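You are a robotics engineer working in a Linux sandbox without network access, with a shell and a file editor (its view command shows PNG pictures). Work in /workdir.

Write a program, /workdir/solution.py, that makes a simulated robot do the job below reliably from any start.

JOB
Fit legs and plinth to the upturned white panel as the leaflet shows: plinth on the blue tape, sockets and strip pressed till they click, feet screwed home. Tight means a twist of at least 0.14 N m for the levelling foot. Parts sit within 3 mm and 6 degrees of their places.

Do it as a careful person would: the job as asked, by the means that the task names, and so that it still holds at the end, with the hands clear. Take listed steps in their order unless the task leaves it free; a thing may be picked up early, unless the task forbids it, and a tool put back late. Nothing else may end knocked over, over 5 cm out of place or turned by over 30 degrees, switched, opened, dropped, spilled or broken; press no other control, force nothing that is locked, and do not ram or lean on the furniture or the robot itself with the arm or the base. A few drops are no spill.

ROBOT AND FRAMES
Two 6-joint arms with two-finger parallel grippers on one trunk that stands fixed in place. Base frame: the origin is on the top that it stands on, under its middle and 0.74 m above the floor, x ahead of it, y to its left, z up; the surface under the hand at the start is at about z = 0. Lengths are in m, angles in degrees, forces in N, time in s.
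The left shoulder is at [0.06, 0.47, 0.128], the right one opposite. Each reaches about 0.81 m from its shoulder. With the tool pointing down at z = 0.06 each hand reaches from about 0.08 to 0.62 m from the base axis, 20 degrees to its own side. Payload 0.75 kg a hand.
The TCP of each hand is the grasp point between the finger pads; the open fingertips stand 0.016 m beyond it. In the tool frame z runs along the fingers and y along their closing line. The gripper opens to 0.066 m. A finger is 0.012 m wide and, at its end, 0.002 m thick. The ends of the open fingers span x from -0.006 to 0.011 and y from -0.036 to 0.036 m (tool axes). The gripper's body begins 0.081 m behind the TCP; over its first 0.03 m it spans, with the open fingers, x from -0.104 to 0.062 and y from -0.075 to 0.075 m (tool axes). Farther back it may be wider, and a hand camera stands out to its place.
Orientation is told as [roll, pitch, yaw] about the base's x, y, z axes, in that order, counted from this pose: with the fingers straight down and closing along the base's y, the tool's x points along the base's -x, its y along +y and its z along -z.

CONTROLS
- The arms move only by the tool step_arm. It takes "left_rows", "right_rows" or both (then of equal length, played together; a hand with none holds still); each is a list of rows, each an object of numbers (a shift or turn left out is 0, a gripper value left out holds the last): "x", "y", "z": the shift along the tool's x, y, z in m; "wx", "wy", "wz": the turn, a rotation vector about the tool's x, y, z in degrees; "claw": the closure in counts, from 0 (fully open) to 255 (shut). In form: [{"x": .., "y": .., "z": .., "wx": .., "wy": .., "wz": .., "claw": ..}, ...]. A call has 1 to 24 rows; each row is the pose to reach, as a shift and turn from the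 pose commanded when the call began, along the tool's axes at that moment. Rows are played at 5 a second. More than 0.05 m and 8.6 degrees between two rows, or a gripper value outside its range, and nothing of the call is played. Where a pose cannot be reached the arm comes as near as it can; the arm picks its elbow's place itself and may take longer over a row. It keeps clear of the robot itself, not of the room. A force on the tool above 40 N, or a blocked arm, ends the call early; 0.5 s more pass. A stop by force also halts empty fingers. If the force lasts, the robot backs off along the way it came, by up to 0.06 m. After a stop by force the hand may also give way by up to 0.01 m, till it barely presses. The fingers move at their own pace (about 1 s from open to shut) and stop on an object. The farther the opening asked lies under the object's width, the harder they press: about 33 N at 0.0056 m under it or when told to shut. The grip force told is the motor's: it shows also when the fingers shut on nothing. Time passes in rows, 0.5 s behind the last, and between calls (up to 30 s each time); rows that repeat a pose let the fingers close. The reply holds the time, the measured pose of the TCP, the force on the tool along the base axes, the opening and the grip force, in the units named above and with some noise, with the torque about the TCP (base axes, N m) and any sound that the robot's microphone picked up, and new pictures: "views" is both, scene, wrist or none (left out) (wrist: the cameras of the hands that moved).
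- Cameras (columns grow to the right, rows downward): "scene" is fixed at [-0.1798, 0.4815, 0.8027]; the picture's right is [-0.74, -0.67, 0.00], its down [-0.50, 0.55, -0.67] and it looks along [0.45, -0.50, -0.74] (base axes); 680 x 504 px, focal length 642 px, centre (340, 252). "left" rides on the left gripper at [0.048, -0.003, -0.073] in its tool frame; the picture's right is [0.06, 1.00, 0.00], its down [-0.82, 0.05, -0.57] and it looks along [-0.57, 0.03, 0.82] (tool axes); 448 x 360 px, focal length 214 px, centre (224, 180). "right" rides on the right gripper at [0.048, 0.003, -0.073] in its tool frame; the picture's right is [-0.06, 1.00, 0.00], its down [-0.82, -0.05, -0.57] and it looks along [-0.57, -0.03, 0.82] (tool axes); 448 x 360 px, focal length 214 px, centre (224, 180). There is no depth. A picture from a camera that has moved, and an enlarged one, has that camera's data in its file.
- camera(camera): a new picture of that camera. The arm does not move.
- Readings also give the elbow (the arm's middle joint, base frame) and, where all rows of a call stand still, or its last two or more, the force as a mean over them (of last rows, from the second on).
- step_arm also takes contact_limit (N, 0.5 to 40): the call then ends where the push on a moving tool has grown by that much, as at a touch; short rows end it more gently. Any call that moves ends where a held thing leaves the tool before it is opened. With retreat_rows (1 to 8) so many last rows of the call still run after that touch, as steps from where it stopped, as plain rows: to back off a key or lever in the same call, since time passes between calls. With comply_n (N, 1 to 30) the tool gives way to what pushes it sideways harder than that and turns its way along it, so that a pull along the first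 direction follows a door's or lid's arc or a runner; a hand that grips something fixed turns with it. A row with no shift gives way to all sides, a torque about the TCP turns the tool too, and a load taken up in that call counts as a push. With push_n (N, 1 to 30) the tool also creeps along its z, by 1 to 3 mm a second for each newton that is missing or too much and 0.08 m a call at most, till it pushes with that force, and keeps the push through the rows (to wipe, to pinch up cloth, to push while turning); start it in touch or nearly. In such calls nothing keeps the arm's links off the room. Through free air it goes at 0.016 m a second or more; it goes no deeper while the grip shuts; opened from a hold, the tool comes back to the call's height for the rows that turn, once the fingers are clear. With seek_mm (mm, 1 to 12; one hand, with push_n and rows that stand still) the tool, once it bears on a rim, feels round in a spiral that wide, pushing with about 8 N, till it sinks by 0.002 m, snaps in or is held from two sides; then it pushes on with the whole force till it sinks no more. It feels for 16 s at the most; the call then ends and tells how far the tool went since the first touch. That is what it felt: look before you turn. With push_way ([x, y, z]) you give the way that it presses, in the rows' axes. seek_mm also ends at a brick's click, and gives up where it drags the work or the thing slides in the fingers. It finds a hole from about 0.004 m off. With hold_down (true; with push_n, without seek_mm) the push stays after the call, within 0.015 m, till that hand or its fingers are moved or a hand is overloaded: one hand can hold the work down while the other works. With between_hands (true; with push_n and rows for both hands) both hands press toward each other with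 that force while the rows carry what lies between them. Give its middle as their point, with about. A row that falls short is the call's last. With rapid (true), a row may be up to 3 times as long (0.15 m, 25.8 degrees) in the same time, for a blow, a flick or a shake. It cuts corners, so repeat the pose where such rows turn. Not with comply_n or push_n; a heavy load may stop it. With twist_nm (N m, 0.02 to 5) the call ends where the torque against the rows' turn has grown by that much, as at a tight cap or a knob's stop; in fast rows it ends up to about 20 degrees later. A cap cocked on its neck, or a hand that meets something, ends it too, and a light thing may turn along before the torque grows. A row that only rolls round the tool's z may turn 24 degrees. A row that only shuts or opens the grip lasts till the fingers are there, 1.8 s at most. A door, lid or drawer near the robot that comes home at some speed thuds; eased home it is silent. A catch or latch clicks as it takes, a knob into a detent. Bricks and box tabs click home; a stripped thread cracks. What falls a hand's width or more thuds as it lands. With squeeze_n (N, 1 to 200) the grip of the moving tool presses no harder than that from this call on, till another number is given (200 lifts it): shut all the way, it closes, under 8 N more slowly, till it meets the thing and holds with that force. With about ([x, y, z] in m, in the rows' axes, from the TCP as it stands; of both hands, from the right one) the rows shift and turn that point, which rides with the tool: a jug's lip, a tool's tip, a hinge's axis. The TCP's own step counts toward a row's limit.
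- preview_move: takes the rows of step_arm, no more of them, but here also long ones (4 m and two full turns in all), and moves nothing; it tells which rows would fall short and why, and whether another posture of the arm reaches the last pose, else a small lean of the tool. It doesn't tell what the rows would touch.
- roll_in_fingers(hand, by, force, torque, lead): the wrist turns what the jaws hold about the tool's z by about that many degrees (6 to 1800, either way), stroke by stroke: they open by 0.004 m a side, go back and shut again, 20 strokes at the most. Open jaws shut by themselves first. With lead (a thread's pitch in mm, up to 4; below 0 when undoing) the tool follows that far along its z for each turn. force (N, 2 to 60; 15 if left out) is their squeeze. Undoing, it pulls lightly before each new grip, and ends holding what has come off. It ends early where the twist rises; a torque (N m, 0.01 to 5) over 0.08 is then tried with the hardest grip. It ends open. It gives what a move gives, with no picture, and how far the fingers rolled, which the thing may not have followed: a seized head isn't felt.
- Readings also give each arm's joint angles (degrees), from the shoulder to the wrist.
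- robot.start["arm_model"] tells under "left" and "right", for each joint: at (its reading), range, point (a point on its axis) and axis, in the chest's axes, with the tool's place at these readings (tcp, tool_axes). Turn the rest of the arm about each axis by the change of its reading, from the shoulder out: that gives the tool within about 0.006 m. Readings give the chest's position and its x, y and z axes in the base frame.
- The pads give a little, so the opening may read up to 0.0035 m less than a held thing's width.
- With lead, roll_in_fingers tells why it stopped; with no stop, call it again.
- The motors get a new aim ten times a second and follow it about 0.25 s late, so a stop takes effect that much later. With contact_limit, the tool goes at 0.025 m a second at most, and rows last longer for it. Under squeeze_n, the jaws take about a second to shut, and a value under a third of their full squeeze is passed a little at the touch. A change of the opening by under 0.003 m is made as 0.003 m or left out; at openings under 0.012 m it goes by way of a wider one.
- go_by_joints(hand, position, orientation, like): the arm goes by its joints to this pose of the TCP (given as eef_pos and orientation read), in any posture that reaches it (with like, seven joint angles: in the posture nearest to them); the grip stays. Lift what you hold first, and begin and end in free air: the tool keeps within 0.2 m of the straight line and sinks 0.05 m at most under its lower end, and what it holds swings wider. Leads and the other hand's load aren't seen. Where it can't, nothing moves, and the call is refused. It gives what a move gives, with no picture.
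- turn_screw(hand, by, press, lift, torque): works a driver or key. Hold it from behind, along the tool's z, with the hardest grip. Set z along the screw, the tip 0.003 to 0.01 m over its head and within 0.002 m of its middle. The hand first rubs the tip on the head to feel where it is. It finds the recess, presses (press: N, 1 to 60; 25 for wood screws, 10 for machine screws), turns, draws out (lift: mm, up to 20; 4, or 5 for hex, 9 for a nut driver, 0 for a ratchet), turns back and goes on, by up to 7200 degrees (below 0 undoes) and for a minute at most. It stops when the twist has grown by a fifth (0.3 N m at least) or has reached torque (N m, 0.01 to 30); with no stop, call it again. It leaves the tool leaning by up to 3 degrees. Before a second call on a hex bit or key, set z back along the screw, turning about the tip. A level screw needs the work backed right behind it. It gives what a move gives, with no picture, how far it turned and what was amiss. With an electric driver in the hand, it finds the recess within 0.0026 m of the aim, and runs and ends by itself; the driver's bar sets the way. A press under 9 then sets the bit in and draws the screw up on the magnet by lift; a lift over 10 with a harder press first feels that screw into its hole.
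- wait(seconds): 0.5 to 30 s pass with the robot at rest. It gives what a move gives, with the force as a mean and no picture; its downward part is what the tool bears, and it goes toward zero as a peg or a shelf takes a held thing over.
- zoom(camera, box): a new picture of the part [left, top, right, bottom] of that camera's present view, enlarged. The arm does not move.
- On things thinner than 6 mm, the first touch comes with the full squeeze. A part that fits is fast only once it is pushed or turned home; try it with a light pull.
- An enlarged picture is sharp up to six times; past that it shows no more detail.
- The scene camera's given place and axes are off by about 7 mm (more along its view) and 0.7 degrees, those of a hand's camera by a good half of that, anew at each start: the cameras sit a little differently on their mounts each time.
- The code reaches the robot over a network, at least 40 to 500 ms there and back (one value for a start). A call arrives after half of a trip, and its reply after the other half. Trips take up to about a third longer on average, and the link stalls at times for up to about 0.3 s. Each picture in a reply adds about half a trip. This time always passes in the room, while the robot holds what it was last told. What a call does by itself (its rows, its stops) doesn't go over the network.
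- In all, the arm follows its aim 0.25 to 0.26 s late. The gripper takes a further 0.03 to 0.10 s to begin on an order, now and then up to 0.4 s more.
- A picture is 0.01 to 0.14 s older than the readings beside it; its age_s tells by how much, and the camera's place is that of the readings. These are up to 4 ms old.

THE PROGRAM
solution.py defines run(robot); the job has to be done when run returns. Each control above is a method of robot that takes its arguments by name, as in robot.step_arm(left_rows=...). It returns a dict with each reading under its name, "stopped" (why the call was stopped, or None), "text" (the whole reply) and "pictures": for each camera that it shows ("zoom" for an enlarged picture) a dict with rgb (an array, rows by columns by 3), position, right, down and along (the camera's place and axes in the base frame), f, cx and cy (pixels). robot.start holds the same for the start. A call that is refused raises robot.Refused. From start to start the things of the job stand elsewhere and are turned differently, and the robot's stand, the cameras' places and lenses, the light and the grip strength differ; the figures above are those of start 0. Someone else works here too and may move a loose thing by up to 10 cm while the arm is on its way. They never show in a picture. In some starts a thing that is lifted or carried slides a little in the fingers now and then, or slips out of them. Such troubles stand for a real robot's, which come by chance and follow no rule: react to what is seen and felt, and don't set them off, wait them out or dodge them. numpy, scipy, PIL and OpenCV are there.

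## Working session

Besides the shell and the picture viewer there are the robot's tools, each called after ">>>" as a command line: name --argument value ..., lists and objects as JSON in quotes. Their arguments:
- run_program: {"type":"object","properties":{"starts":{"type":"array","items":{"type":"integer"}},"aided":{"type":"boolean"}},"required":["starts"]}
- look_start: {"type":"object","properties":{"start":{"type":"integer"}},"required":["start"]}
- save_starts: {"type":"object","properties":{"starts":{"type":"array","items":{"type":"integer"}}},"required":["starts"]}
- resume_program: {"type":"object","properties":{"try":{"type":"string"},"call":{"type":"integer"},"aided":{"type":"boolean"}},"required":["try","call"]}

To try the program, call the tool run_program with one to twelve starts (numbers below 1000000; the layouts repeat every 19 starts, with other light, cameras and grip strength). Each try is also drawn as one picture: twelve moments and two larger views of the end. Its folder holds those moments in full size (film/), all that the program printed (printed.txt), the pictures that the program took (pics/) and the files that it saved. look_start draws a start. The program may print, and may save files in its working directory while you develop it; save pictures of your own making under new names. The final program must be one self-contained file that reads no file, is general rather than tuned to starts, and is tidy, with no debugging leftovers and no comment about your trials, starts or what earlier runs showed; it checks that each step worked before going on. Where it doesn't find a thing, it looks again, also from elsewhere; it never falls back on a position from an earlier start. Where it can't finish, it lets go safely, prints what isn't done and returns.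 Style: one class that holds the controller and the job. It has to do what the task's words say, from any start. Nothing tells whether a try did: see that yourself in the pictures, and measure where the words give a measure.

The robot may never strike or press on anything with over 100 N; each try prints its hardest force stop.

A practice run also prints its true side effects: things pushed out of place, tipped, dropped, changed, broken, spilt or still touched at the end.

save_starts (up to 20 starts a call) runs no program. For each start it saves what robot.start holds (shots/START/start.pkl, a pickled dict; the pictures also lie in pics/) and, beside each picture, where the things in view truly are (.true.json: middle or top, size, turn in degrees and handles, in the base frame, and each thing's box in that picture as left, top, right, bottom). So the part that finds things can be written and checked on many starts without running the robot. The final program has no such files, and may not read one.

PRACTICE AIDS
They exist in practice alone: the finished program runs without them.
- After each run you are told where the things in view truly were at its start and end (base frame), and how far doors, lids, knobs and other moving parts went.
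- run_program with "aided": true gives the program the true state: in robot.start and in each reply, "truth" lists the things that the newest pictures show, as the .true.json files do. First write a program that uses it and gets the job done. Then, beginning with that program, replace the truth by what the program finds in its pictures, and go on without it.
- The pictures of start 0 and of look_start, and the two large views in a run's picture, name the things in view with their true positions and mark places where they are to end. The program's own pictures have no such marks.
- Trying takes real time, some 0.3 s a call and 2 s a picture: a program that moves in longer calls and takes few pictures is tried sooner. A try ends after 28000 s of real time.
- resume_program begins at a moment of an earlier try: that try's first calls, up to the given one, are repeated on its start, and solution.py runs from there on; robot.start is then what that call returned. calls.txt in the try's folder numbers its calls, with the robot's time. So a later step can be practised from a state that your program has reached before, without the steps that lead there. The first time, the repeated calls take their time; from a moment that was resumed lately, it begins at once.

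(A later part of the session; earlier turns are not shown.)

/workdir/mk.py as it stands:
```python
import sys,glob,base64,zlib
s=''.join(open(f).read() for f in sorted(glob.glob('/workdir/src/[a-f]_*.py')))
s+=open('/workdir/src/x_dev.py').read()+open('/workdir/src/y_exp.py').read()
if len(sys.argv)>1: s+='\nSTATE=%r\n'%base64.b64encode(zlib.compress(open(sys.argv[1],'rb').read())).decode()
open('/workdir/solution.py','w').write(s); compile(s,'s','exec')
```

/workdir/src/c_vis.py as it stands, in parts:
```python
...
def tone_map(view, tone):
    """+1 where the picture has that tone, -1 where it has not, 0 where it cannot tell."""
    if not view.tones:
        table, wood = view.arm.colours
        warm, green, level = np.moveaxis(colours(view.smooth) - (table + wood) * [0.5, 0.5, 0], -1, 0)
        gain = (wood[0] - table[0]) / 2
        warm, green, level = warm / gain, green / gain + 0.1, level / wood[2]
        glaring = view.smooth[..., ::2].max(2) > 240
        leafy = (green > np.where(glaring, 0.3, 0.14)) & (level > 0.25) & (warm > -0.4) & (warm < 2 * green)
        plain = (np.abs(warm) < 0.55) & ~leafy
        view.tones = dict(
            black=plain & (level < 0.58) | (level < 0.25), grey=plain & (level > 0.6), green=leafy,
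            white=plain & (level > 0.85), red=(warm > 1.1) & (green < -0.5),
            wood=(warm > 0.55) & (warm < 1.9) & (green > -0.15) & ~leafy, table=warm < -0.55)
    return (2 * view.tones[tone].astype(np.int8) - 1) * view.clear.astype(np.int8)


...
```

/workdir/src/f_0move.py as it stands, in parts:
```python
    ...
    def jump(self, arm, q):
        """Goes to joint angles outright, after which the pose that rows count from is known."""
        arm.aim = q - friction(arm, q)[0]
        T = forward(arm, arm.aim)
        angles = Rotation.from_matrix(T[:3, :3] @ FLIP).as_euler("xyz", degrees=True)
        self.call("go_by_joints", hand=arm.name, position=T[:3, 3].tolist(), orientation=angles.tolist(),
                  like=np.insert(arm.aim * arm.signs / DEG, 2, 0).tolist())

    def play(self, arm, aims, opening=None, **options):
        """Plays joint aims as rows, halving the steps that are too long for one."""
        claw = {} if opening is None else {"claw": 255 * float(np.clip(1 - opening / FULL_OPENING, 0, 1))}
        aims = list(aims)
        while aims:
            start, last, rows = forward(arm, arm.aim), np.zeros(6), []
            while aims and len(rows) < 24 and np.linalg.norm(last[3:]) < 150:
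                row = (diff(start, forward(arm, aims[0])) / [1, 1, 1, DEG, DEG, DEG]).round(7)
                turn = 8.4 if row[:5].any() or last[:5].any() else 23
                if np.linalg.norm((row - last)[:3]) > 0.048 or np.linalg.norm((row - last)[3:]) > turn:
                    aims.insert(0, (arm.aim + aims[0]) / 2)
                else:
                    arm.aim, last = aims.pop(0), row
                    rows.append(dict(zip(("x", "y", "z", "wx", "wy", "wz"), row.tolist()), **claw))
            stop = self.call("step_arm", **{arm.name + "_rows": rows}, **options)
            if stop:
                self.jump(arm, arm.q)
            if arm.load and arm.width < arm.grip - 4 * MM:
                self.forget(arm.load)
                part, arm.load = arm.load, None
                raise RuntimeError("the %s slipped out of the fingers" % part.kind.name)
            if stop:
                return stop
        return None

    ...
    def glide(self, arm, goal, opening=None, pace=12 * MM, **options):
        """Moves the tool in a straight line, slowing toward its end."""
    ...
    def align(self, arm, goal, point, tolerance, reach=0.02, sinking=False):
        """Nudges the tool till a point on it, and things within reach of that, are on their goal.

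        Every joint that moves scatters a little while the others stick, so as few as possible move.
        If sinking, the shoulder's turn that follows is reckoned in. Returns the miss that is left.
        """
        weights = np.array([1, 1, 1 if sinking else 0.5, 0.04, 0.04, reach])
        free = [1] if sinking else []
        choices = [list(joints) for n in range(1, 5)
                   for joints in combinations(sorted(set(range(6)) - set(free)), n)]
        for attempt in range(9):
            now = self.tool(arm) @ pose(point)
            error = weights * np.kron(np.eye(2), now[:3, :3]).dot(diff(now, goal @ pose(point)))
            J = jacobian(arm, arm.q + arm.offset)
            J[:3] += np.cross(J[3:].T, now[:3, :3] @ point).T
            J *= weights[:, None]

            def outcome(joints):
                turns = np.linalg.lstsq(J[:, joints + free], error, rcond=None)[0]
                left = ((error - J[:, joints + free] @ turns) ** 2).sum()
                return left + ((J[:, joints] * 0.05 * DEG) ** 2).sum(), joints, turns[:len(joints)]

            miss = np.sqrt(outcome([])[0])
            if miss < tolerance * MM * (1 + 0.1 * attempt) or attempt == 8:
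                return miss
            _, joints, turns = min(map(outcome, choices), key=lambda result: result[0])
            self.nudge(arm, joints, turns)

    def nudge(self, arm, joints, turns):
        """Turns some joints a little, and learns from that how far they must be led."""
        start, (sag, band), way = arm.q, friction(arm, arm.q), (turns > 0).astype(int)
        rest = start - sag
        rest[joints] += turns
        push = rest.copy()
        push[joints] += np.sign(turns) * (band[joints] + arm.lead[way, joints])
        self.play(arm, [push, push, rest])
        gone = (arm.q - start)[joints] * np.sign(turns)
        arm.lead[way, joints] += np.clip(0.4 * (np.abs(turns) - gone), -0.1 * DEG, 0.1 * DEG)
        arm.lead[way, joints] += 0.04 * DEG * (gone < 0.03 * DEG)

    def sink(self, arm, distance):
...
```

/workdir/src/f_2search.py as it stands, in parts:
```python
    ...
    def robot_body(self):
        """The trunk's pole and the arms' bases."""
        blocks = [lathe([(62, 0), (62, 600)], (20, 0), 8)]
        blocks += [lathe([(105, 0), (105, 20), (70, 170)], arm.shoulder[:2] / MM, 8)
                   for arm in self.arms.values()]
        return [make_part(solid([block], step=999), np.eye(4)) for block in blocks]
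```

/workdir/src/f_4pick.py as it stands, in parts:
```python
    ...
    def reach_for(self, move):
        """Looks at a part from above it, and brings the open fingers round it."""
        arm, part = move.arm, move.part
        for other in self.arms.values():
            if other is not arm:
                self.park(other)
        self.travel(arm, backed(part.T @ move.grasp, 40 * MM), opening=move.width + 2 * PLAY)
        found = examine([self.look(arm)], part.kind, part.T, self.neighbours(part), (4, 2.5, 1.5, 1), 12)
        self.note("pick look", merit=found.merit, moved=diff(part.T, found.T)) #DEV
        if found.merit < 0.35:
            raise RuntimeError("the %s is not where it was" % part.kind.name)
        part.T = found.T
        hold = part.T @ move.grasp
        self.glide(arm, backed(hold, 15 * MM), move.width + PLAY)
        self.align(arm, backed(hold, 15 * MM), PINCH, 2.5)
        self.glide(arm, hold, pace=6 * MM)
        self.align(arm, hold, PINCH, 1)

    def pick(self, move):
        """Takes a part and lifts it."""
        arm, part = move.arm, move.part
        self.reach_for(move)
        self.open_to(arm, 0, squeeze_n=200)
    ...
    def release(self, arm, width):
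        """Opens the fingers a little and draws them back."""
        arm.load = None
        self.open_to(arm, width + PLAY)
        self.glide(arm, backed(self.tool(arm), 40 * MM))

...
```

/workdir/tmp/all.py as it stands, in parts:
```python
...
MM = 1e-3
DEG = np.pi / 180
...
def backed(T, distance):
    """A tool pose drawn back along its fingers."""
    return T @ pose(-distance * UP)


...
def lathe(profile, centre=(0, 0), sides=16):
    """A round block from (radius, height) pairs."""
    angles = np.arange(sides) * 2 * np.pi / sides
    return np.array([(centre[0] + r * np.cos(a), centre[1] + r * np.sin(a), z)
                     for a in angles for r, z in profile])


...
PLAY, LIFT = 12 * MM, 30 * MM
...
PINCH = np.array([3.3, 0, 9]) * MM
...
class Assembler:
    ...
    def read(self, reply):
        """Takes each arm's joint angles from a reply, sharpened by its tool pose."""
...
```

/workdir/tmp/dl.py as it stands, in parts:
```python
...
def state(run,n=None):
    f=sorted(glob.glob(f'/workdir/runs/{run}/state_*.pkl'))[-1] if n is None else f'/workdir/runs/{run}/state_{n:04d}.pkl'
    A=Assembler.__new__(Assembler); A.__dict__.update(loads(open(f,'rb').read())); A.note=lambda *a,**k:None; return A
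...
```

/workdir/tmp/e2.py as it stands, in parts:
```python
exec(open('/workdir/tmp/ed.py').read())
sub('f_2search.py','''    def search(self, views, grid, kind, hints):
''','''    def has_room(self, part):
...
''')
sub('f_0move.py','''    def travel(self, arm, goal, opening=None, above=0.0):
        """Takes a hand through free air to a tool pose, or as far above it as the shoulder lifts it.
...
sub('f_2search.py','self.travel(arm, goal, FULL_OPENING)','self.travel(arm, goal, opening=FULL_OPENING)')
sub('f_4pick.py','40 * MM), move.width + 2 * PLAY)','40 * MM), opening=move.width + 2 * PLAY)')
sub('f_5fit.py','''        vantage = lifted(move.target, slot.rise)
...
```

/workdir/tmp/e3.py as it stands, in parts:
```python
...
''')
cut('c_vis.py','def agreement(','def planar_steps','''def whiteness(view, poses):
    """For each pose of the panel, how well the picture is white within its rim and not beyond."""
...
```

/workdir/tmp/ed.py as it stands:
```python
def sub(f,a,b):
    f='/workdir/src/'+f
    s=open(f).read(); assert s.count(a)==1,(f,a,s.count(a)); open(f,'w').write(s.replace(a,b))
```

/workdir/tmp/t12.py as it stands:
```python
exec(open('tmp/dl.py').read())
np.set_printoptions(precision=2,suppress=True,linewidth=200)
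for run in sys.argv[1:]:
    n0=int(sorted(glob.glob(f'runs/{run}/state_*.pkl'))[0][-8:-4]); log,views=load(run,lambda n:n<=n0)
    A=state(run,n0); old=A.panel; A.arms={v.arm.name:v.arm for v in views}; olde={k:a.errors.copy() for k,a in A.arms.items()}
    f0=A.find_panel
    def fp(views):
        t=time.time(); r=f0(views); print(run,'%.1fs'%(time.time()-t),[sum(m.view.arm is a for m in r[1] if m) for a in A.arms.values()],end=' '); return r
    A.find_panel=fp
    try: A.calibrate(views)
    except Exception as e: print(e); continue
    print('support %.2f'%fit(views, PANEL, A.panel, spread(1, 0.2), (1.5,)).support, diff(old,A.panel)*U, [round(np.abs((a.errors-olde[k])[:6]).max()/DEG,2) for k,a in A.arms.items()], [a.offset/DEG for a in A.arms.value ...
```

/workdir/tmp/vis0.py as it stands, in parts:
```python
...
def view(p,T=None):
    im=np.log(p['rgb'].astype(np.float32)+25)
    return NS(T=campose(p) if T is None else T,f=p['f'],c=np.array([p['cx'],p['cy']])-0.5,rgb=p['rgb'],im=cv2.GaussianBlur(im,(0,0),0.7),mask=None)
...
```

View /workdir/tmp/a.png

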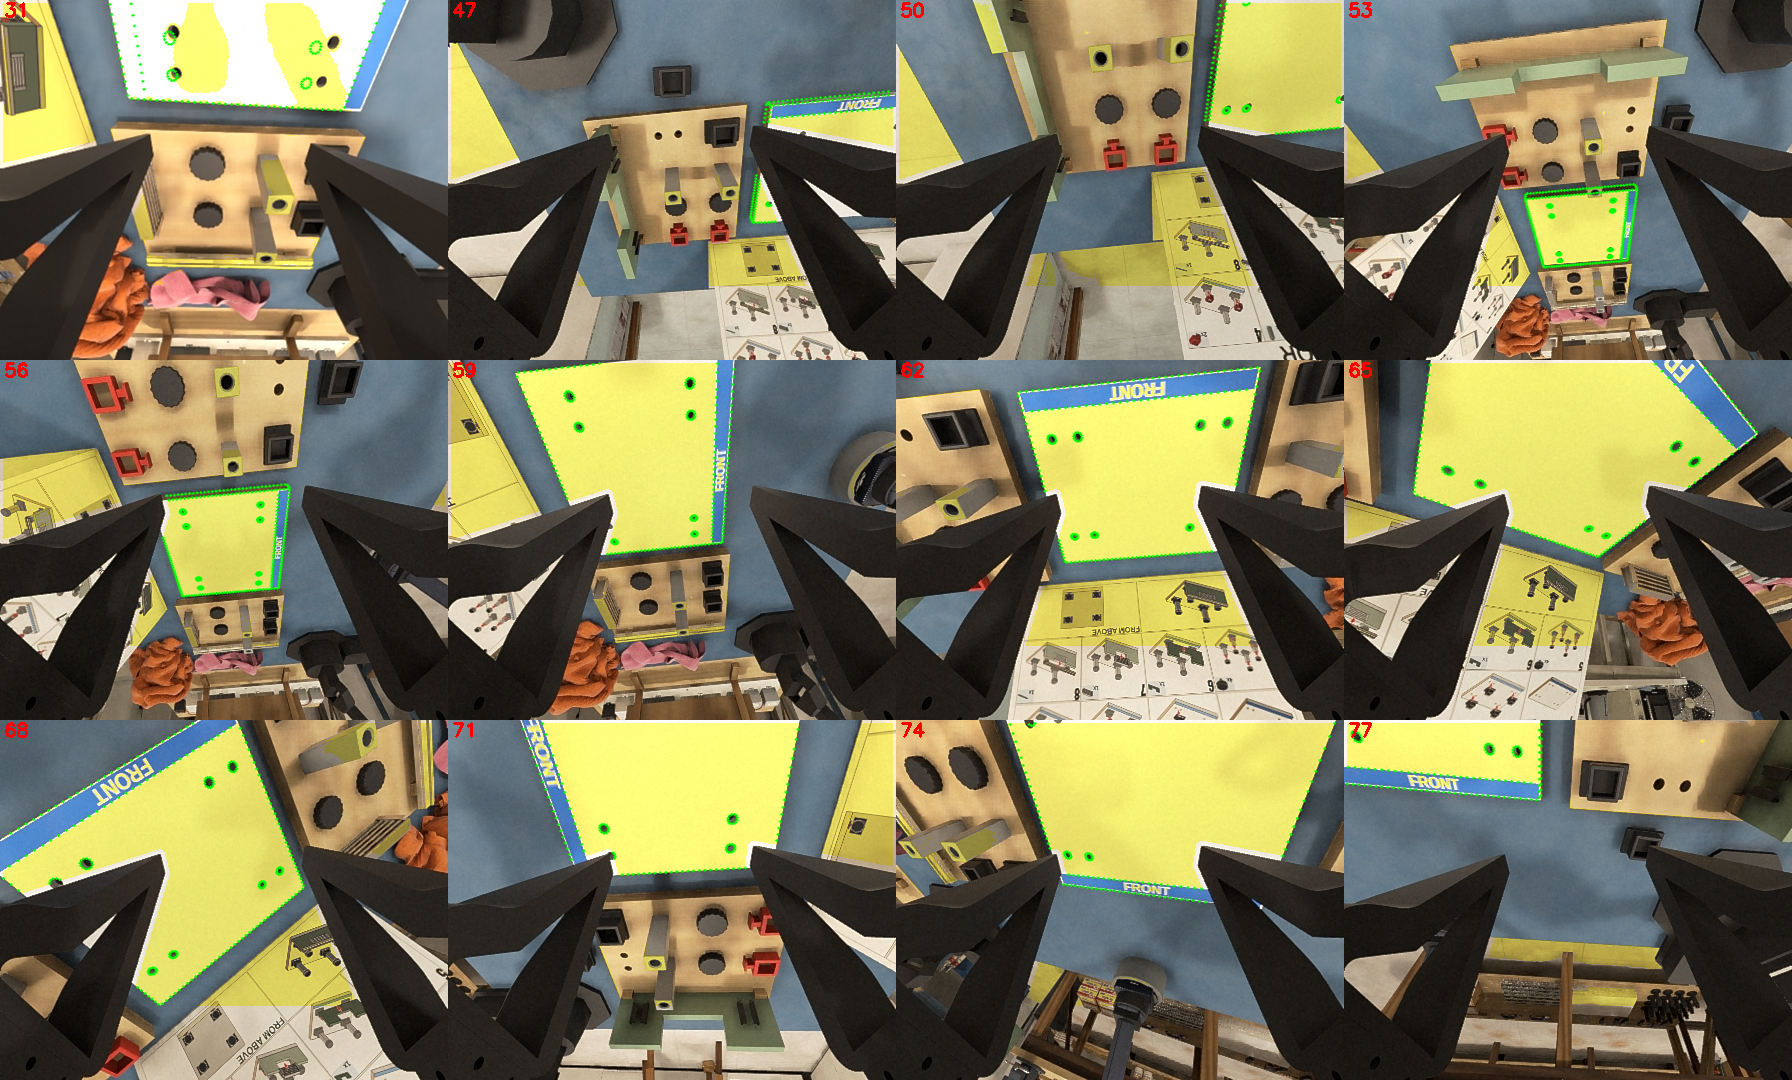

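```bash
cd /workdir; cp -r src tmp/src_bak4; export OMP_NUM_THREADS=1 OPENBLAS_NUM_THREADS=1; cat > tmp/e1.py <<'E'
exec(open('tmp/ed.py').read())
sub('c_vis.py','''        gain = (wood[0] - table[0]) / 2
        warm, green, level = warm / gain, green / gain + 0.1, level / wood[2]
        glaring = view.smooth[..., ::2].max(2) > 240
''','''        glaring, washed_out = view.smooth[..., ::2].max(2) > 240, view.smooth.min(2) > 230
        gain = ~washed_out * 2 / (wood[0] - table[0])
        warm, green, level = warm * gain, green * gain + 0.1, level / wood[2]
''')
sub('f_2search.py','''[lathe([(105, 0), (105, 20), (70, 170)], arm.shoulder[:2] / MM, 8)
                   for arm in self.arms.values()]''','''[lathe([(105, 0), (95, 170), (60, 220)], arm.shoulder[:2] / MM) for arm in self.arms.values()]''')
sub('f_2search.py','''the arms' bases.''','''the arms' shoulders.''')
sub('f_0move.py','''            if stop:
                self.jump(arm, arm.q)
            if arm.load''','''            short = "out of reach" in self.reply["text"]
            if stop or short:
                self.jump(arm, arm.q)
            if short:
                raise RuntimeError("the %s arm falls short of a pose" % arm.name)
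            if arm.load''')
sub('f_0move.py','''        arm.lead[way, joints] += np.clip(0.4 * (np.abs(turns) - gone), -0.1 * DEG, 0.1 * DEG)
        arm.lead[way, joints] += 0.04 * DEG * (gone < 0.03 * DEG)
''','''        change = np.clip(0.4 * (np.abs(turns) - gone), -0.1 * DEG, 0.1 * DEG) + 0.04 * DEG * (gone < 0.03 * DEG)
        arm.lead[way, joints] = np.clip(arm.lead[way, joints] + change, -0.5 * DEG, 0.5 * DEG)
''')
E
python3 tmp/e1.py; cat > tmp/t18.py <<'E'
exec(open('tmp/dl.py').read())
np.set_printoptions(precision=2,suppress=True,linewidth=200)
L=[]
for r in sorted(glob.glob('runs/02[45]_*')):
    r=r[5:]
    if r=='025_start13': continue
    m=np.zeros(6); lo=np.zeros(6)
    for f in sorted(glob.glob(f'runs/{r}/state_*.pkl'))[::3]:
        A=state(r,int(f[-8:-4]))
        for a in A.arms.values(): m=np.maximum(m,a.lead.max(0)/DEG); lo=np.minimum(lo,a.lead.min(0)/DEG)
    print(r,m,lo)
E
python3 tmp/t18.py; grep -h "align miss" runs/02[45]*/notes.txt | sed -E 's/.*miss=([0-9.]+).*/\1/' | sort -n | tail -30 | tr '\n' ' '
```

```text
024_start0 [0.04 1.26 0.95 0.42 0.26 0.33] [ 0.    0.   -0.09 -0.12 -0.39 -0.1 ]
024_start1 [0.03 0.18 0.36 0.34 0.41 0.26] [-0.05 -0.09  0.   -0.29 -0.25 -0.05]
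024_start10 [0.1  1.3  1.02 0.3  0.23 0.18] [ 0.    0.   -0.08 -0.16 -0.34 -0.1 ]
024_start17 [0.07 0.15 0.43 0.22 0.25 0.26] [ 0.   -0.06 -0.05 -0.12 -0.25 -0.2 ]
024_start3 [0.   0.35 0.12 0.21 0.13 0.18] [ 0.   -0.05 -0.06 -0.11 -0.21 -0.1 ]
024_start5 [0.13 0.56 0.17 0.2  0.24 0.32] [ 0.   -0.02 -0.12 -0.14 -0.36 -0.03]
024_start6 [0.   0.2  0.45 0.47 0.39 0.24] [ 0.   -0.02 -0.11 -0.13 -0.23 -0.13]
024_start7 [0.   0.38 0.39 0.38 0.5  0.3 ] [ 0.   -0.07  0.   -0.16 -0.28 -0.08]
024_start8 [0.08 0.21 0.35 0.12 0.2  0.39] [ 0.   -0.03 -0.18 -0.26 -0.1  -0.16]
024_start9 [0.13 0.58 0.38 0.21 0.24 0.37] [ 0.    0.   -0.05 -0.2  -0.22 -0.11]
025_start12 [0.   0.09 0.2  0.09 0.15 0.25] [ 0.   -0.15 -0.02 -0.22 -0.26 -0.08]
025_start14 [0.   0.38 0.49 0.15 0.39 0.14] [ 0.   -0.11  0.   -0.11 -0.44 -0.05]
025_start16 [0.   0.31 0.1  0.07 0.11 0.21] [ 0.   -0.03 -0.06 -0.13 -0.32 -0.12]
025_start18 [0.24 0.33 0.1  0.24 0.15 0.21] [-0.01 -0.1  -0.11 -0.1  -0.22 -0.04]
025_start19 [0.   0.5  0.14 0.1  0.28 0.17] [ 0.    0.   -0.03 -0.16 -0.37 -0.14]
025_start21 [0.02 0.32 0.75 0.53 0.72 0.27] [-0.01 -0.01 -0.06 -0.17 -0.31 -0.01]
025_start26 [0.17 0.24 0.25 0.17 0.12 0.22] [ 0.   -0.   -0.1  -0.21 -0.25 -0.04]
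025_start29 [0.14 0.67 0.77 0.18 0.27 0.23] [ 0.   -0.    0.   -0.17 -0.15 -0.03]
025_start34 [0.   0.53 0.59 0.35 0.42 0.39] [-0.03 -0.   -0.14 -0.16 -0.23 -0.07]
0.97 0.97 1.0 1.02 1.02 1.03 1.04 1.1 1.13 1.18 1.2 1.24 1.44 1.54 1.7 2.11 2.45 3.56 4.92 5.38 5.53 5.55 5.63 5.64 5.73 6.06 6.13 6.34 6.38 6.62 
```

```bash
cd /workdir; export OMP_NUM_THREADS=1 OPENBLAS_NUM_THREADS=1; grep -E "align miss=([2-9]|1\.[4-9])" runs/02[45]*/notes.txt | grep -v start13 | cut -c1-120; cat > tmp/e1.py <<'E'
exec(open('tmp/ed.py').read())
sub('f_0move.py','-0.5 * DEG, 0.5 * DEG)','-0.8 * DEG, 0.8 * DEG)')
sub('f_0move.py','''            if miss < tolerance * MM * (1 + 0.1 * attempt) or attempt == 8:
                return miss
            _, joints, turns = min(map(outcome, choices), key=lambda result: result[0])
            self.nudge(arm, joints, turns)
''','''            if miss < (tolerance * (1 + 0.1 * attempt) + 2.5 * (attempt == 8)) * MM:
                return miss
            if attempt < 8:
                self.nudge(arm, *min(map(outcome, choices), key=lambda result: result[0])[1:])
        raise RuntimeError("the %s hand does not get to its place" % arm.name)
''')
sub('f_4pick.py','''        self.glide(arm, backed(hold, 15 * MM), move.width + PLAY)
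        self.align(arm, backed(hold, 15 * MM), PINCH, 2.5)
        self.glide(arm, hold, pace=6 * MM)
        self.align(arm, hold, PINCH, 1)
''','''        try:
            self.glide(arm, backed(hold, 15 * MM), move.width + PLAY)
            self.align(arm, backed(hold, 15 * MM), PINCH, 2.5)
            self.glide(arm, hold, pace=6 * MM)
            self.align(arm, hold, PINCH, 1)
        except self.troubles:
            self.release(arm, move.width)
            raise
''')
E
python3 tmp/e1.py; python3 mk.py; time python3 tmp/t12.py 025_start14 024_start8 025_start21 024_start3 025_start16
```

```text
runs/024_start7/notes.txt:[560 1016s] align miss=2.11 nudges=8
runs/025_start21/notes.txt:[668 1191s] align miss=1.44 nudges=8
runs/025_start34/notes.txt:[273 546s] align miss=1.54 nudges=8
025_start14 4.0s [8, 10] support 0.86 [  3.98 -15.79   0.     0.     0.    -6.49] [np.float64(0.14), np.float64(0.09)] [array([-0.2 ,  0.13,  0.02,  0.9 ,  1.84,  0.33]), array([-0.86,  0.11,  0.26,  3.55,  0.95,  1.71])]
024_start8 3.8s [8, 10] support 0.90 [-2.77 -6.3   0.    0.    0.    2.42] [np.float64(0.17), np.float64(0.06)] [array([-0.57,  0.  , -0.04,  3.23,  2.32, -1.76]), array([ 0.2 ,  0.27,  0.72,  0.89, -0.97,  0.17])]
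025_start21 3.8s [8, 9] support 0.89 [0. 0. 0. 0. 0. 0.] [np.float64(0.0), np.float64(0.0)] [array([ 0.03, -0.06,  0.28,  1.02,  0.28,  2.52]), array([ 0.11,  0.37, -0.31,  0.67, -0.93, -2.73])]
024_start3 4.1s [9, 9] support 0.87 [-0.    0.01  0.    0.    0.    0.  ] [np.float64(0.0), np.float64(0.0)] [array([ 0.76,  0.18,  0.18, -2.28,  0.26, -1.12]), array([ 0.03,  0.51,  0.51,  0.75, -0.99, -0.37])]
025_start16 4.7s [9, 8] support 0.85 [0. 0. 0. 0. 0. 0.] [np.float64(0.0), np.float64(0.0)] [array([-0.67,  0.01,  0.51,  0.63, -1.44,  0.19]), array([-0.83, -0.26,  0.18,  1.32,  1.57,  0.67])]
real	0m31.249s
user	0m31.048s
sys	0m0.180s
```

```bash
cd /workdir; export OMP_NUM_THREADS=1 OPENBLAS_NUM_THREADS=1; cat tmp/ev2.py; (timeout 560 python3 tmp/ev2.py 025_start14:84:168 024_start8:84:168 024_start5 025_start12 025_start26 > tmp/r1.txt 2>&1 &  timeout 560 python3 tmp/ev2.py 024_start3 024_start10 025_start29 025_start34 025_start16 > tmp/r2.txt 2>&1; wait); cut -c1-260 tmp/r1.txt tmp/r2.txt
```

```text
exec(open('tmp/dl.py').read())
np.set_printoptions(precision=0,suppress=True,linewidth=200)
for arg in sys.argv[1:]:
    run,*r=arg.split(':')
    a,b=map(int,r) if r else (0,int(sorted(glob.glob(f'runs/{run}/state_*.pkl'))[0][-8:-4]))
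    A=state(run,b); log,views=load(run,lambda n:a<n<=b); del log
    for v in views: v.arm=A.arms[v.arm.name]; A.pose_view(v); v.rgb=None
    old=[p for p in A.parts if not p.slot]; A.parts=[p for p in A.parts if p.slot]
    t=time.time(); grid=gather(views)
    if not A.parts: A.find_room(grid)
    for kind in KINDS: A.search(views,grid,kind,[])
    out=[]
    for p in A.parts:
        if p.slot: continue
        o=min((o for o in old if o.kind is p.kind),key=lambda o:np.linalg.norm(centre_of(o.kind,o.T)-centre_of(p.kind,p.T)),default=None)
        if o is None or np.linalg.norm(centre_of(o.kind,o.T)-centre_of(p.kind,p.T))>0.002 or p.merit<0.65 or abs(o.T[2,2]-p.T[2,2])>0.05:
            out.append(f"{p.kind.name} m={p.merit:.2f} {centre_of(p.kind,p.T)*1000} z={p.T[2,2]:.2f} | old "+(f"m={o.merit:.2f} {centre_of(o.kind,o.T)*1000} z={o.T[2,2]:.2f}" if o else ''))
    print(arg,'n=%d'%len(A.parts),'%.0fs'%(time.time()-t),'min %.2f'%min(p.merit for p in A.parts if not p.slot),*['\n     '+o for o in out],flush=True)
025_start14:84:168 n=17 80s min 0.67
024_start8:84:168 n=17 64s min 0.72
024_start5 n=17 63s min 0.73
025_start12 n=17 66s min 0.77
025_start26 n=17 64s min 0.70
024_start3 n=17 68s min 0.76
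024_start10 n=17 73s min 0.63 
     foot m=0.63 [ 335. -181.   21.] z=1.00 | old m=0.62 [ 335. -181.   21.] z=1.00
025_start29 n=17 68s min 0.71
025_start34 n=17 68s min 0.68
025_start16 n=17 67s min 0.67
```

>>> run_program --starts '[32,36,28,30,23,25,20,22,24,27]' --aided false

```text
start 32: the program ran to its end; ended at 1536 s after 713 calls; force stops 0; side effects: none; picture: runs/027_start32/film.png
truly, at the start (base frame, m): slim unit floor panel middle [0.323, -0.039, 0.009], turned -92.0 degrees; square leg middle [0.31, 0.181, 0.06], turned -88.0 degrees; square leg middle [0.315, -0.232, 0.06], turned -90.0 degrees; square leg middle [0.307, 0.265, 0.06], turned -88.0 degrees; square leg middle [0.315, -0.316, 0.06], turned -90.0 degrees; red plinth collar middle [0.458, -0.232, 0.031], turned -90.0 degrees; red plinth collar middle [0.458, -0.316, 0.031], turned -90.0 degrees; notched green plinth middle [0.35, -0.406, 0.066], turned 0.0 degrees; vent grille middle [0.454, 0.228, 0.045], turned -88.0 degrees; leg socket middle [0.24, 0.179, 0.031], turned -88.0 degrees; levelling foot middle [0.38, 0.184, 0.021], turned -88.0 degrees; leg socket middle [0.171, -0.249, 0.019], turned -135.0 degrees; levelling foot middle [0.385, -0.232, 0.021], turned -90.0 degrees; leg socket middle [0.237, 0.263, 0.031], turned -88.0 degrees; levelling foot middle [0.377, 0.268, 0.021], turned -88.0 degrees; leg socket middle [0.172, -0.336, 0.018], turned -76.0 degrees
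truly, at the end (base frame, m): slim unit floor panel middle [0.317, -0.04, 0.009], turned -93.0 degrees; square leg middle [0.252, 0.054, 0.064], turned -93.0 degrees; square leg middle [0.382, -0.134, 0.064], turned -6.0 degrees; square leg middle [0.392, 0.046, 0.064], turned 175.0 degrees; square leg middle [0.242, -0.126, 0.064], turned -3.0 degrees; red plinth collar middle [0.236, -0.126, 0.055], turned -93.0 degrees; red plinth collar middle [0.246, 0.054, 0.055], turned -92.0 degrees; notched green plinth middle [0.211, -0.034, 0.062], turned -93.0 degrees; vent grille middle [0.208, -0.034, 0.083], turned -93.0 degrees; leg socket middle [0.253, 0.054, 0.027], turned -93.0 degrees; levelling foot middle [0.392, 0.046, 0.1], turned -128.0 degrees; leg socket middle [0.242, -0.126, 0.027], turned 87.0 degrees; levelling foot middle [0.382, -0.134, 0.1], turned -98.0 degrees; leg socket middle [0.392, 0.046, 0.027], turned -93.0 degrees; levelling foot middle [0.252, 0.054, 0.101], turned -135.0 degrees; leg socket middle [0.382, -0.134, 0.027], turned 86.0 degrees
Setback: the panel is not where it was
The plinth stands 0.4 mm from its place.
All parts are fitted.

start 36: the program ran to its end; ended at 2694 s after 1159 calls; force stops 0; side effects: none; picture: runs/027_start36/film.png
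truly, at the start (base frame, m): slim unit floor panel middle [0.348, -0.088, 0.009], turned -92.0 degrees; square leg middle [0.318, 0.125, 0.06], turned -90.0 degrees; square leg middle [0.315, -0.282, 0.06], turned -90.0 degrees; square leg middle [0.318, 0.209, 0.06], turned -90.0 degrees; square leg middle [0.315, -0.366, 0.06], turned -90.0 degrees; red plinth collar middle [0.458, -0.282, 0.031], turned -90.0 degrees; red plinth collar middle [0.458, -0.366, 0.031], turned -90.0 degrees; notched green plinth middle [0.35, -0.456, 0.066], turned 0.0 degrees; vent grille middle [0.463, 0.167, 0.045], turned -90.0 degrees; leg socket middle [0.248, 0.125, 0.031], turned -90.0 degrees; levelling foot middle [0.388, 0.125, 0.021], turned -90.0 degrees; leg socket middle [0.245, -0.282, 0.031], turned -90.0 degrees; levelling foot middle [0.385, -0.282, 0.021], turned -90.0 degrees; leg socket middle [0.27, 0.363, 0.024], turned 96.0 degrees; levelling foot middle [0.388, 0.209, 0.021], turned -90.0 degrees; leg socket middle [0.177, -0.375, 0.019], turned -115.0 degrees
truly, at the end (base frame, m): slim unit floor panel middle [0.344, -0.088, 0.009], turned -92.0 degrees; square leg middle [0.277, 0.004, 0.064], turned -93.0 degrees; square leg middle [0.271, -0.176, 0.064], turned -2.0 degrees; square leg middle [0.417, 0.0, 0.064], turned 178.0 degrees; square leg middle [0.412, -0.18, 0.064], turned -93.0 degrees; red plinth collar middle [0.265, -0.175, 0.055], turned -93.0 degrees; red plinth collar middle [0.271, 0.004, 0.055], turned -93.0 degrees; notched green plinth middle [0.239, -0.083, 0.062], turned -92.0 degrees; vent grille middle [0.301, -0.078, 0.029], turned -109.0 degrees; leg socket middle [0.277, 0.004, 0.027], turned -92.0 degrees; levelling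 foot middle [0.277, 0.004, 0.1], turned -136.0 degrees; leg socket middle [0.272, -0.176, 0.027], turned -92.0 degrees; levelling foot middle [0.412, -0.18, 0.1], turned -78.0 degrees; leg socket middle [0.417, 0.0, 0.027], turned -92.0 degrees; levelling foot middle [0.417, 0.0, 0.101], turned 36.0 degrees; leg socket middle [0.412, -0.18, 0.027], turned -93.0 degrees
Setback: the grille does not go home
Setback: no grille can be reached
Setback: no grille can be reached
Setback: no grille can be reached
The plinth stands 1.4 mm from its place.
The plinth stands 1.0 mm from its place.
All parts are fitted.

start 28: the program ran to its end; ended at 1479 s after 681 calls; force stops 0; side effects: none; picture: runs/027_start28/film.png
truly, at the start (base frame, m): slim unit floor panel middle [0.324, -0.037, 0.009], turned -94.0 degrees; square leg middle [0.309, 0.172, 0.06], turned -94.0 degrees; square leg middle [0.313, -0.239, 0.06], turned -94.0 degrees; square leg middle [0.315, 0.256, 0.06], turned -94.0 degrees; square leg middle [0.308, -0.323, 0.06], turned -94.0 degrees; red plinth collar middle [0.457, -0.248, 0.031], turned -94.0 degrees; red plinth collar middle [0.451, -0.332, 0.031], turned -94.0 degrees; notched green plinth middle [0.338, -0.415, 0.066], turned -4.0 degrees; vent grille middle [0.457, 0.205, 0.045], turned -94.0 degrees; leg socket middle [0.24, 0.177, 0.031], turned -94.0 degrees; levelling foot middle [0.379, 0.168, 0.021], turned -94.0 degrees; leg socket middle [0.244, -0.235, 0.031], turned -94.0 degrees; levelling foot middle [0.383, -0.244, 0.021], turned -94.0 degrees; leg socket middle [0.245, 0.261, 0.031], turned -94.0 degrees; levelling foot middle [0.385, 0.252, 0.021], turned -94.0 degrees; leg socket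 middle [0.168, -0.321, 0.018], turned 55.0 degrees
truly, at the end (base frame, m): slim unit floor panel middle [0.322, -0.039, 0.009], turned -94.0 degrees; square leg middle [0.26, 0.056, 0.064], turned -95.0 degrees; square leg middle [0.385, -0.134, 0.064], turned -7.0 degrees; square leg middle [0.399, 0.045, 0.064], turned 174.0 degrees; square leg middle [0.246, -0.123, 0.064], turned -6.0 degrees; red plinth collar middle [0.24, -0.122, 0.055], turned -96.0 degrees; red plinth collar middle [0.254, 0.057, 0.055], turned -95.0 degrees; notched green plinth middle [0.217, -0.03, 0.062], turned -94.0 degrees; vent grille middle [0.214, -0.03, 0.083], turned -94.0 degrees; levelling foot middle [0.399, 0.045, 0.1], turned -140.0 degrees; levelling foot middle [0.385, -0.134, 0.101], turned -95.0 degrees; leg socket middle [0.399, 0.045, 0.027], turned -94.0 degrees; levelling foot middle [0.26, 0.056, 0.1], turned -114.0 degrees; leg socket middle [0.385, -0.134, 0.027], turned -95.0 degrees; levelling foot middle [0.246, -0.123, 0.1], turned -87.0 degrees; plinth sealing strip middle [0.214, -0.03, 0.107], turned -94.0 degrees
The plinth stands 1.2 mm from its place.
All parts are fitted.

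start 30: the program ran to its end; ended at 1338 s after 721 calls; force stops 0; side effects: none; picture: runs/027_start30/film.png
truly, at the start (base frame, m): slim unit floor panel middle [0.279, -0.02, 0.009], turned 175.0 degrees; square leg middle [0.303, 0.171, 0.06], turned -92.0 degrees; square leg middle [0.323, -0.231, 0.06], turned -90.0 degrees; square leg middle [0.306, 0.255, 0.06], turned -92.0 degrees; square leg middle [0.323, -0.315, 0.06], turned -90.0 degrees; red plinth collar middle [0.467, -0.231, 0.031], turned -90.0 degrees; red plinth collar middle [0.467, -0.315, 0.031], turned -90.0 degrees; notched green plinth middle [0.358, -0.405, 0.066], turned 0.0 degrees; vent grille middle [0.449, 0.208, 0.045], turned -92.0 degrees; leg socket middle [0.233, 0.173, 0.031], turned -92.0 degrees; levelling foot middle [0.373, 0.168, 0.021], turned -92.0 degrees; leg socket middle [0.253, -0.231, 0.031], turned -90.0 degrees; levelling foot middle [0.393, -0.231, 0.021], turned -90.0 degrees; leg socket middle [0.236, 0.257, 0.031], turned -92.0 degrees; levelling foot middle [0.376, 0.252, 0.021], turned -92.0 degrees; leg socket middle [0.168, -0.322, 0.019], turned 115.0 degrees
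truly, at the end (base frame, m): slim unit floor panel middle [0.277, -0.022, 0.009], turned 175.0 degrees; square leg middle [0.372, 0.04, 0.064], turned -96.0 degrees; square leg middle [0.361, -0.099, 0.064], turned -6.0 degrees; square leg middle [0.193, 0.055, 0.064], turned 174.0 degrees; square leg middle [0.181, -0.084, 0.064], turned -6.0 degrees; red plinth collar middle [0.193, 0.061, 0.055], turned 174.0 degrees; red plinth collar middle [0.373, 0.046, 0.055], turned 174.0 degrees; notched green plinth middle [0.286, 0.083, 0.062], turned 175.0 degrees; vent grille middle [0.287, 0.086, 0.083], turned 175.0 degrees; leg socket middle [0.193, 0.056, 0.027], turned 175.0 degrees; levelling foot middle [0.372, 0.04, 0.1], turned -146.0 degrees; leg socket middle [0.181, -0.084, 0.027], turned -5.0 degrees; levelling foot middle [0.361, -0.099, 0.1], turned -56.0 degrees; levelling foot middle [0.193, 0.055, 0.1], turned -111.0 degrees; leg socket middle [0.361, -0.099, 0.027], turned 175.0 degrees; levelling foot middle [0.181, -0.084, 0.1], turned -74.0 degrees
Setback: the grille slipped out of the fingers
The plinth stands 1.0 mm from its place.
All parts are fitted.

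start 23: the program ran to its end; ended at 1663 s after 756 calls; force stops 0; side effects: none; picture: runs/027_start23/film.png
truly, at the start (base frame, m): slim unit floor panel middle [0.352, -0.047, 0.009], turned -90.0 degrees; square leg middle [0.312, 0.174, 0.06], turned -83.0 degrees; square leg middle [0.313, -0.239, 0.06], turned -90.0 degrees; square leg middle [0.301, 0.257, 0.06], turned -83.0 degrees; square leg middle [0.313, -0.323, 0.06], turned -90.0 degrees; red plinth collar middle [0.457, -0.239, 0.031], turned -90.0 degrees; red plinth collar middle [0.456, -0.323, 0.031], turned -90.0 degrees; notched green plinth middle [0.348, -0.413, 0.066], turned 0.0 degrees; vent grille middle [0.45, 0.233, 0.045], turned -83.0 degrees; leg socket middle [0.242, 0.165, 0.031], turned -83.0 degrees; levelling foot middle [0.381, 0.182, 0.021], turned -83.0 degrees; leg socket middle [0.243, -0.239, 0.031], turned -90.0 degrees; levelling foot middle [0.383, -0.239, 0.021], turned -90.0 degrees; leg socket middle [0.232, 0.248, 0.031], turned -83.0 degrees; levelling foot middle [0.371, 0.266, 0.021], turned -83.0 degrees; leg socket middle [0.174, -0.264, 0.019], turned 11.0 degrees
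truly, at the end (base frame, m): slim unit floor panel middle [0.35, -0.047, 0.009], turned -91.0 degrees; square leg middle [0.282, 0.044, 0.064], turned -90.0 degrees; square leg middle [0.279, -0.136, 0.064], turned -91.0 degrees; square leg middle [0.422, 0.042, 0.064], turned -91.0 degrees; square leg middle [0.419, -0.138, 0.064], turned -2.0 degrees; red plinth collar middle [0.275, 0.044, 0.055], turned -90.0 degrees; notched green plinth middle [0.244, -0.045, 0.062], turned -91.0 degrees; vent grille middle [0.241, -0.046, 0.083], turned -91.0 degrees; leg socket middle [0.282, 0.044, 0.027], turned -91.0 degrees; levelling foot middle [0.282, 0.044, 0.1], turned -154.0 degrees; leg socket middle [0.279, -0.136, 0.027], turned -91.0 degrees; levelling foot middle [0.419, -0.138, 0.1], turned -76.0 degrees; leg socket middle [0.422, 0.042, 0.027], turned -91.0 degrees; levelling foot middle [0.422, 0.042, 0.1], turned -91.0 degrees; leg socket middle [0.419, -0.138, 0.027], turned -92.0 degrees; levelling foot middle [0.279, -0.136, 0.101], turned -79.0 degrees
The plinth stands 2.5 mm from its place.
The plinth stands 0.4 mm from its place.
All parts are fitted.

start 25: the program ran to its end; ended at 1859 s after 846 calls; force stops 0; side effects: none; picture: runs/027_start25/film.png
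truly, at the start (base frame, m): slim unit floor panel middle [0.346, -0.028, 0.009], turned 93.0 degrees; square leg middle [0.323, 0.169, 0.06], turned -89.0 degrees; square leg middle [0.315, -0.232, 0.06], turned -90.0 degrees; square leg middle [0.323, 0.253, 0.06], turned -89.0 degrees; square leg middle [0.315, -0.316, 0.06], turned -90.0 degrees; red plinth collar middle [0.458, -0.232, 0.031], turned -90.0 degrees; red plinth collar middle [0.458, -0.316, 0.031], turned -90.0 degrees; notched green plinth middle [0.35, -0.406, 0.066], turned 0.0 degrees; vent grille middle [0.468, 0.212, 0.045], turned -89.0 degrees; leg socket middle [0.253, 0.168, 0.031], turned -89.0 degrees; levelling foot middle [0.393, 0.17, 0.021], turned -89.0 degrees; leg socket middle [0.171, -0.222, 0.019], turned -66.0 degrees; levelling foot middle [0.385, -0.232, 0.021], turned -90.0 degrees; leg socket middle [0.253, 0.252, 0.031], turned -89.0 degrees; levelling foot middle [0.393, 0.254, 0.021], turned -89.0 degrees; leg socket middle [0.172, -0.294, 0.018], turned 78.0 degrees
truly, at the end (base frame, m): slim unit floor panel middle [0.342, -0.028, 0.009], turned 92.0 degrees; square leg middle [0.269, 0.06, 0.064], turned -88.0 degrees; square leg middle [0.276, -0.12, 0.064], turned 1.0 degrees; square leg middle [0.409, 0.065, 0.064], turned -177.0 degrees; square leg middle [0.415, -0.115, 0.064], turned -88.0 degrees; red plinth collar middle [0.422, -0.114, 0.055], turned 92.0 degrees; red plinth collar middle [0.415, 0.066, 0.055], turned 93.0 degrees; notched green plinth middle [0.448, -0.022, 0.062], turned 92.0 degrees; vent grille middle [0.378, -0.013, 0.029], turned -73.0 degrees; leg socket middle [0.269, 0.06, 0.027], turned -88.0 degrees; leg socket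 middle [0.276, -0.12, 0.027], turned -88.0 degrees; levelling foot middle [0.415, -0.115, 0.1], turned -59.0 degrees; leg socket middle [0.409, 0.065, 0.027], turned -88.0 degrees; leg socket middle [0.416, -0.115, 0.027], turned -88.0 degrees; levelling foot middle [0.276, -0.12, 0.101], turned -73.0 degrees; plinth sealing strip middle [0.357, 0.348, 0.041], turned 1.0 degrees
Setback: the grille does not go home
Setback: the fingers missed the grille
Setback: no grille can be reached
Setback: no grille can be reached
Setback: no grille can be reached
Setback: no grille can be reached
Not fitted: 1 x grille, 1 x strip

start 20: the program ran to its end; ended at 2988 s after 1323 calls; force stops 0; side effects: none; picture: runs/027_start20/film.png
truly, at the start (base frame, m): slim unit floor panel middle [0.309, -0.052, 0.009], turned -177.0 degrees; square leg middle [0.303, 0.183, 0.06], turned -91.0 degrees; square leg middle [0.302, -0.243, 0.06], turned -92.0 degrees; square leg middle [0.304, 0.267, 0.06], turned -91.0 degrees; square leg middle [0.298, -0.327, 0.06], turned -92.0 degrees; red plinth collar middle [0.445, -0.249, 0.031], turned -92.0 degrees; red plinth collar middle [0.441, -0.333, 0.031], turned -92.0 degrees; notched green plinth middle [0.329, -0.418, 0.066], turned -2.0 degrees; vent grille middle [0.449, 0.223, 0.045], turned -91.0 degrees; leg socket middle [0.192, 0.126, 0.018], turned 155.0 degrees; levelling foot middle [0.375, 0.129, 0.014], turned 160.0 degrees; leg socket middle [0.167, -0.244, 0.018], turned -110.0 degrees; levelling foot middle [0.371, -0.246, 0.021], turned -92.0 degrees; leg socket middle [0.234, 0.268, 0.031], turned -91.0 degrees; levelling foot middle [0.374, 0.266, 0.021], turned -91.0 degrees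; leg socket middle [0.228, -0.324, 0.031], turned -92.0 degrees
truly, at the end (base frame, m): slim unit floor panel middle [0.307, -0.056, 0.009], turned -179.0 degrees; square leg middle [0.215, 0.012, 0.064], turned -89.0 degrees; square leg middle [0.219, -0.128, 0.064], turned -1.0 degrees; square leg middle [0.396, 0.016, 0.064], turned -88.0 degrees; square leg middle [0.399, -0.123, 0.064], turned -88.0 degrees; red plinth collar middle [0.215, 0.018, 0.055], turned -180.0 degrees; red plinth collar middle [0.395, 0.023, 0.055], turned -178.0 degrees; notched green plinth middle [0.329, -0.418, 0.066], turned -2.0 degrees; vent grille middle [0.448, 0.224, 0.045], turned -91.0 degrees; leg socket middle [0.395, 0.017, 0.027], turned 2.0 degrees; levelling foot middle [0.365, 0.132, 0.014], turned 160.0 degrees; leg socket middle [0.399, -0.123, 0.027], turned -177.0 degrees; levelling foot middle [0.399, -0.123, 0.1], turned -74.0 degrees; leg socket middle [0.215, 0.012, 0.027], turned -179.0 degrees; levelling foot middle [0.215, 0.012, 0.1], turned -120.0 degrees; leg socket middle [0.219, -0.128, 0.027], turned -179.0 degrees
Setback: the foot does not go in
Setback: the foot does not go in
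Setback: the foot does not go in
Setback: the foot does not go in
Setback: the foot does not go in
Setback: the foot does not go in
Not fitted: 1 x foot, 1 x plinth, 1 x grille, 1 x strip

start 22: the program ran to its end; ended at 1211 s after 680 calls; force stops 0; side effects: none; picture: runs/027_start22/film.png
truly, at the start (base frame, m): slim unit floor panel middle [0.327, -0.04, 0.009], turned -84.0 degrees; square leg middle [0.311, 0.165, 0.06], turned -89.0 degrees; square leg middle [0.326, -0.239, 0.06], turned -91.0 degrees; square leg middle [0.309, 0.249, 0.06], turned -89.0 degrees; square leg middle [0.324, -0.323, 0.06], turned -91.0 degrees; red plinth collar middle [0.469, -0.243, 0.031], turned -91.0 degrees; red plinth collar middle [0.467, -0.327, 0.031], turned -91.0 degrees; notched green plinth middle [0.357, -0.414, 0.066], turned -1.0 degrees; vent grille middle [0.455, 0.21, 0.045], turned -89.0 degrees; leg socket middle [0.241, 0.163, 0.031], turned -89.0 degrees; levelling foot middle [0.381, 0.166, 0.021], turned -89.0 degrees; leg socket middle [0.173, -0.235, 0.019], turned 156.0 degrees; levelling foot middle [0.396, -0.241, 0.021], turned -91.0 degrees; leg socket middle [0.239, 0.247, 0.031], turned -89.0 degrees; levelling foot middle [0.379, 0.25, 0.021], turned -89.0 degrees; leg socket middle [0.254, -0.322, 0.031], turned -91.0 degrees
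truly, at the end (base frame, m): slim unit floor panel middle [0.325, -0.041, 0.009], turned -84.0 degrees; square leg middle [0.385, 0.056, 0.064], turned -86.0 degrees; square leg middle [0.265, -0.138, 0.064], turned 8.0 degrees; square leg middle [0.246, 0.041, 0.064], turned -172.0 degrees; square leg middle [0.404, -0.123, 0.064], turned -84.0 degrees; red plinth collar middle [0.259, -0.139, 0.055], turned -83.0 degrees; red plinth collar middle [0.24, 0.041, 0.055], turned -82.0 degrees; notched green plinth middle [0.22, -0.052, 0.062], turned -84.0 degrees; vent grille middle [0.216, -0.053, 0.083], turned -84.0 degrees; levelling foot middle [0.385, 0.056, 0.1], turned -108.0 degrees; leg socket middle [0.265, -0.138, 0.027], turned -84.0 degrees; levelling foot middle [0.404, -0.123, 0.1], turned -73.0 degrees; leg socket middle [0.385, 0.056, 0.027], turned -84.0 degrees; levelling foot middle [0.246, 0.041, 0.1], turned -114.0 degrees; leg socket middle [0.404, -0.123, 0.027], turned 96.0 degrees; levelling foot middle [0.265, -0.138, 0.1], turned -92.0 degrees
The plinth stands 0.8 mm from its place.
All parts are fitted.

start 24: the program ran to its end; ended at 1403 s after 659 calls; force stops 0; side effects: none; picture: runs/027_start24/film.png
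truly, at the start (base frame, m): slim unit floor panel middle [0.321, -0.032, 0.009], turned -92.0 degrees; square leg middle [0.315, 0.172, 0.06], turned -90.0 degrees; square leg middle [0.319, -0.232, 0.06], turned -89.0 degrees; square leg middle [0.315, 0.256, 0.06], turned -90.0 degrees; square leg middle [0.32, -0.316, 0.06], turned -89.0 degrees; red plinth collar middle [0.462, -0.229, 0.031], turned -89.0 degrees; red plinth collar middle [0.464, -0.313, 0.031], turned -89.0 degrees; notched green plinth middle [0.357, -0.405, 0.066], turned 1.0 degrees; vent grille middle [0.46, 0.214, 0.045], turned -90.0 degrees; leg socket middle [0.245, 0.172, 0.031], turned -90.0 degrees; levelling foot middle [0.385, 0.172, 0.021], turned -90.0 degrees; leg socket middle [0.249, -0.233, 0.031], turned -89.0 degrees; levelling foot middle [0.389, -0.23, 0.021], turned -89.0 degrees; leg socket middle [0.245, 0.256, 0.031], turned -90.0 degrees; levelling foot middle [0.385, 0.256, 0.021], turned -90.0 degrees; leg socket middle [0.177, -0.268, 0.018], turned -49.0 degrees
truly, at the end (base frame, m): slim unit floor panel middle [0.321, -0.032, 0.009], turned -92.0 degrees; square leg middle [0.254, 0.06, 0.064], turned -93.0 degrees; square leg middle [0.388, -0.125, 0.064], turned -93.0 degrees; square leg middle [0.394, 0.055, 0.064], turned 176.0 degrees; square leg middle [0.248, -0.12, 0.064], turned -3.0 degrees; red plinth collar middle [0.242, -0.12, 0.055], turned -93.0 degrees; red plinth collar middle [0.248, 0.06, 0.055], turned -92.0 degrees; notched green plinth middle [0.215, -0.028, 0.062], turned -92.0 degrees; vent grille middle [0.211, -0.028, 0.083], turned -92.0 degrees; leg socket middle [0.254, 0.06, 0.027], turned -92.0 degrees; levelling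 foot middle [0.394, 0.055, 0.1], turned -139.0 degrees; leg socket middle [0.248, -0.12, 0.027], turned -92.0 degrees; leg socket middle [0.394, 0.055, 0.027], turned -92.0 degrees; levelling foot middle [0.254, 0.06, 0.1], turned -109.0 degrees; leg socket middle [0.388, -0.125, 0.027], turned -91.0 degrees; levelling foot middle [0.248, -0.12, 0.1], turned -82.0 degrees
The plinth stands 0.5 mm from its place.
All parts are fitted.

start 27: the program ran to its end; ended at 1439 s after 750 calls; force stops 0; side effects: none; picture: runs/027_start27/film.png
truly, at the start (base frame, m): slim unit floor panel middle [0.33, -0.03, 0.009], turned -90.0 degrees; square leg middle [0.314, 0.165, 0.06], turned -85.0 degrees; square leg middle [0.315, -0.232, 0.06], turned -90.0 degrees; square leg middle [0.307, 0.248, 0.06], turned -85.0 degrees; square leg middle [0.315, -0.316, 0.06], turned -90.0 degrees; red plinth collar middle [0.458, -0.232, 0.031], turned -90.0 degrees; red plinth collar middle [0.458, -0.316, 0.031], turned -90.0 degrees; notched green plinth middle [0.35, -0.406, 0.066], turned 0.0 degrees; vent grille middle [0.455, 0.219, 0.045], turned -85.0 degrees; leg socket middle [0.244, 0.159, 0.031], turned -85.0 degrees; levelling foot middle [0.384, 0.17, 0.021], turned -85.0 degrees; leg socket middle [0.18, -0.235, 0.018], turned -102.0 degrees; levelling foot middle [0.385, -0.232, 0.021], turned -90.0 degrees; leg socket middle [0.237, 0.242, 0.031], turned -85.0 degrees; levelling foot middle [0.377, 0.254, 0.021], turned -85.0 degrees; leg socket middle [0.245, -0.316, 0.031], turned -90.0 degrees
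truly, at the end (base frame, m): slim unit floor panel middle [0.328, -0.028, 0.009], turned -90.0 degrees; square leg middle [0.259, 0.062, 0.064], turned -91.0 degrees; square leg middle [0.398, 0.061, 0.064], turned -91.0 degrees; notched green plinth middle [0.221, -0.027, 0.062], turned -90.0 degrees; vent grille middle [0.217, -0.027, 0.083], turned -90.0 degrees; levelling foot middle [0.258, 0.062, 0.1], turned -102.0 degrees; leg socket middle [0.397, -0.119, 0.027], turned 89.0 degrees; leg socket middle [0.398, 0.061, 0.027], turned -91.0 degrees; levelling foot middle [0.398, 0.061, 0.1], turned -121.0 degrees; levelling foot middle [0.257, -0.118, 0.1], turned 10.0 degrees; plinth sealing strip middle [0.217, -0.027, 0.107], turned -90.0 degrees; pink polishing cloth middle [0.378, 0.507, 0.016], its own corners [[0.252, 0.471, 0.002], [0.348, 0.524, 0.001], [0.471, 0.617, 0.001], [0.434, 0.442, 0.001]], 24% lying open; right leg parts board middle [0.35, -0.32, 0.018], turned -90.0 degrees; left leg parts board middle [0.341, 0.255, 0.02], turned -85.0 degrees; orange crew t-shirt middle [0.602, 0.462, 0.044], its own corners (two of the hem, then the upper outer ends) [[0.508, 0.455, 0.004], [0.613, 0.481, 0.002], [0.521, 0.334, 0.012], [0.533, 0.522, 0.001]], the middle of its top edge [0.712, 0.431, 0.004], 12% lying open
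Setback: the leg does not go home
The plinth stands 1.1 mm from its place.
All parts are fitted.
```

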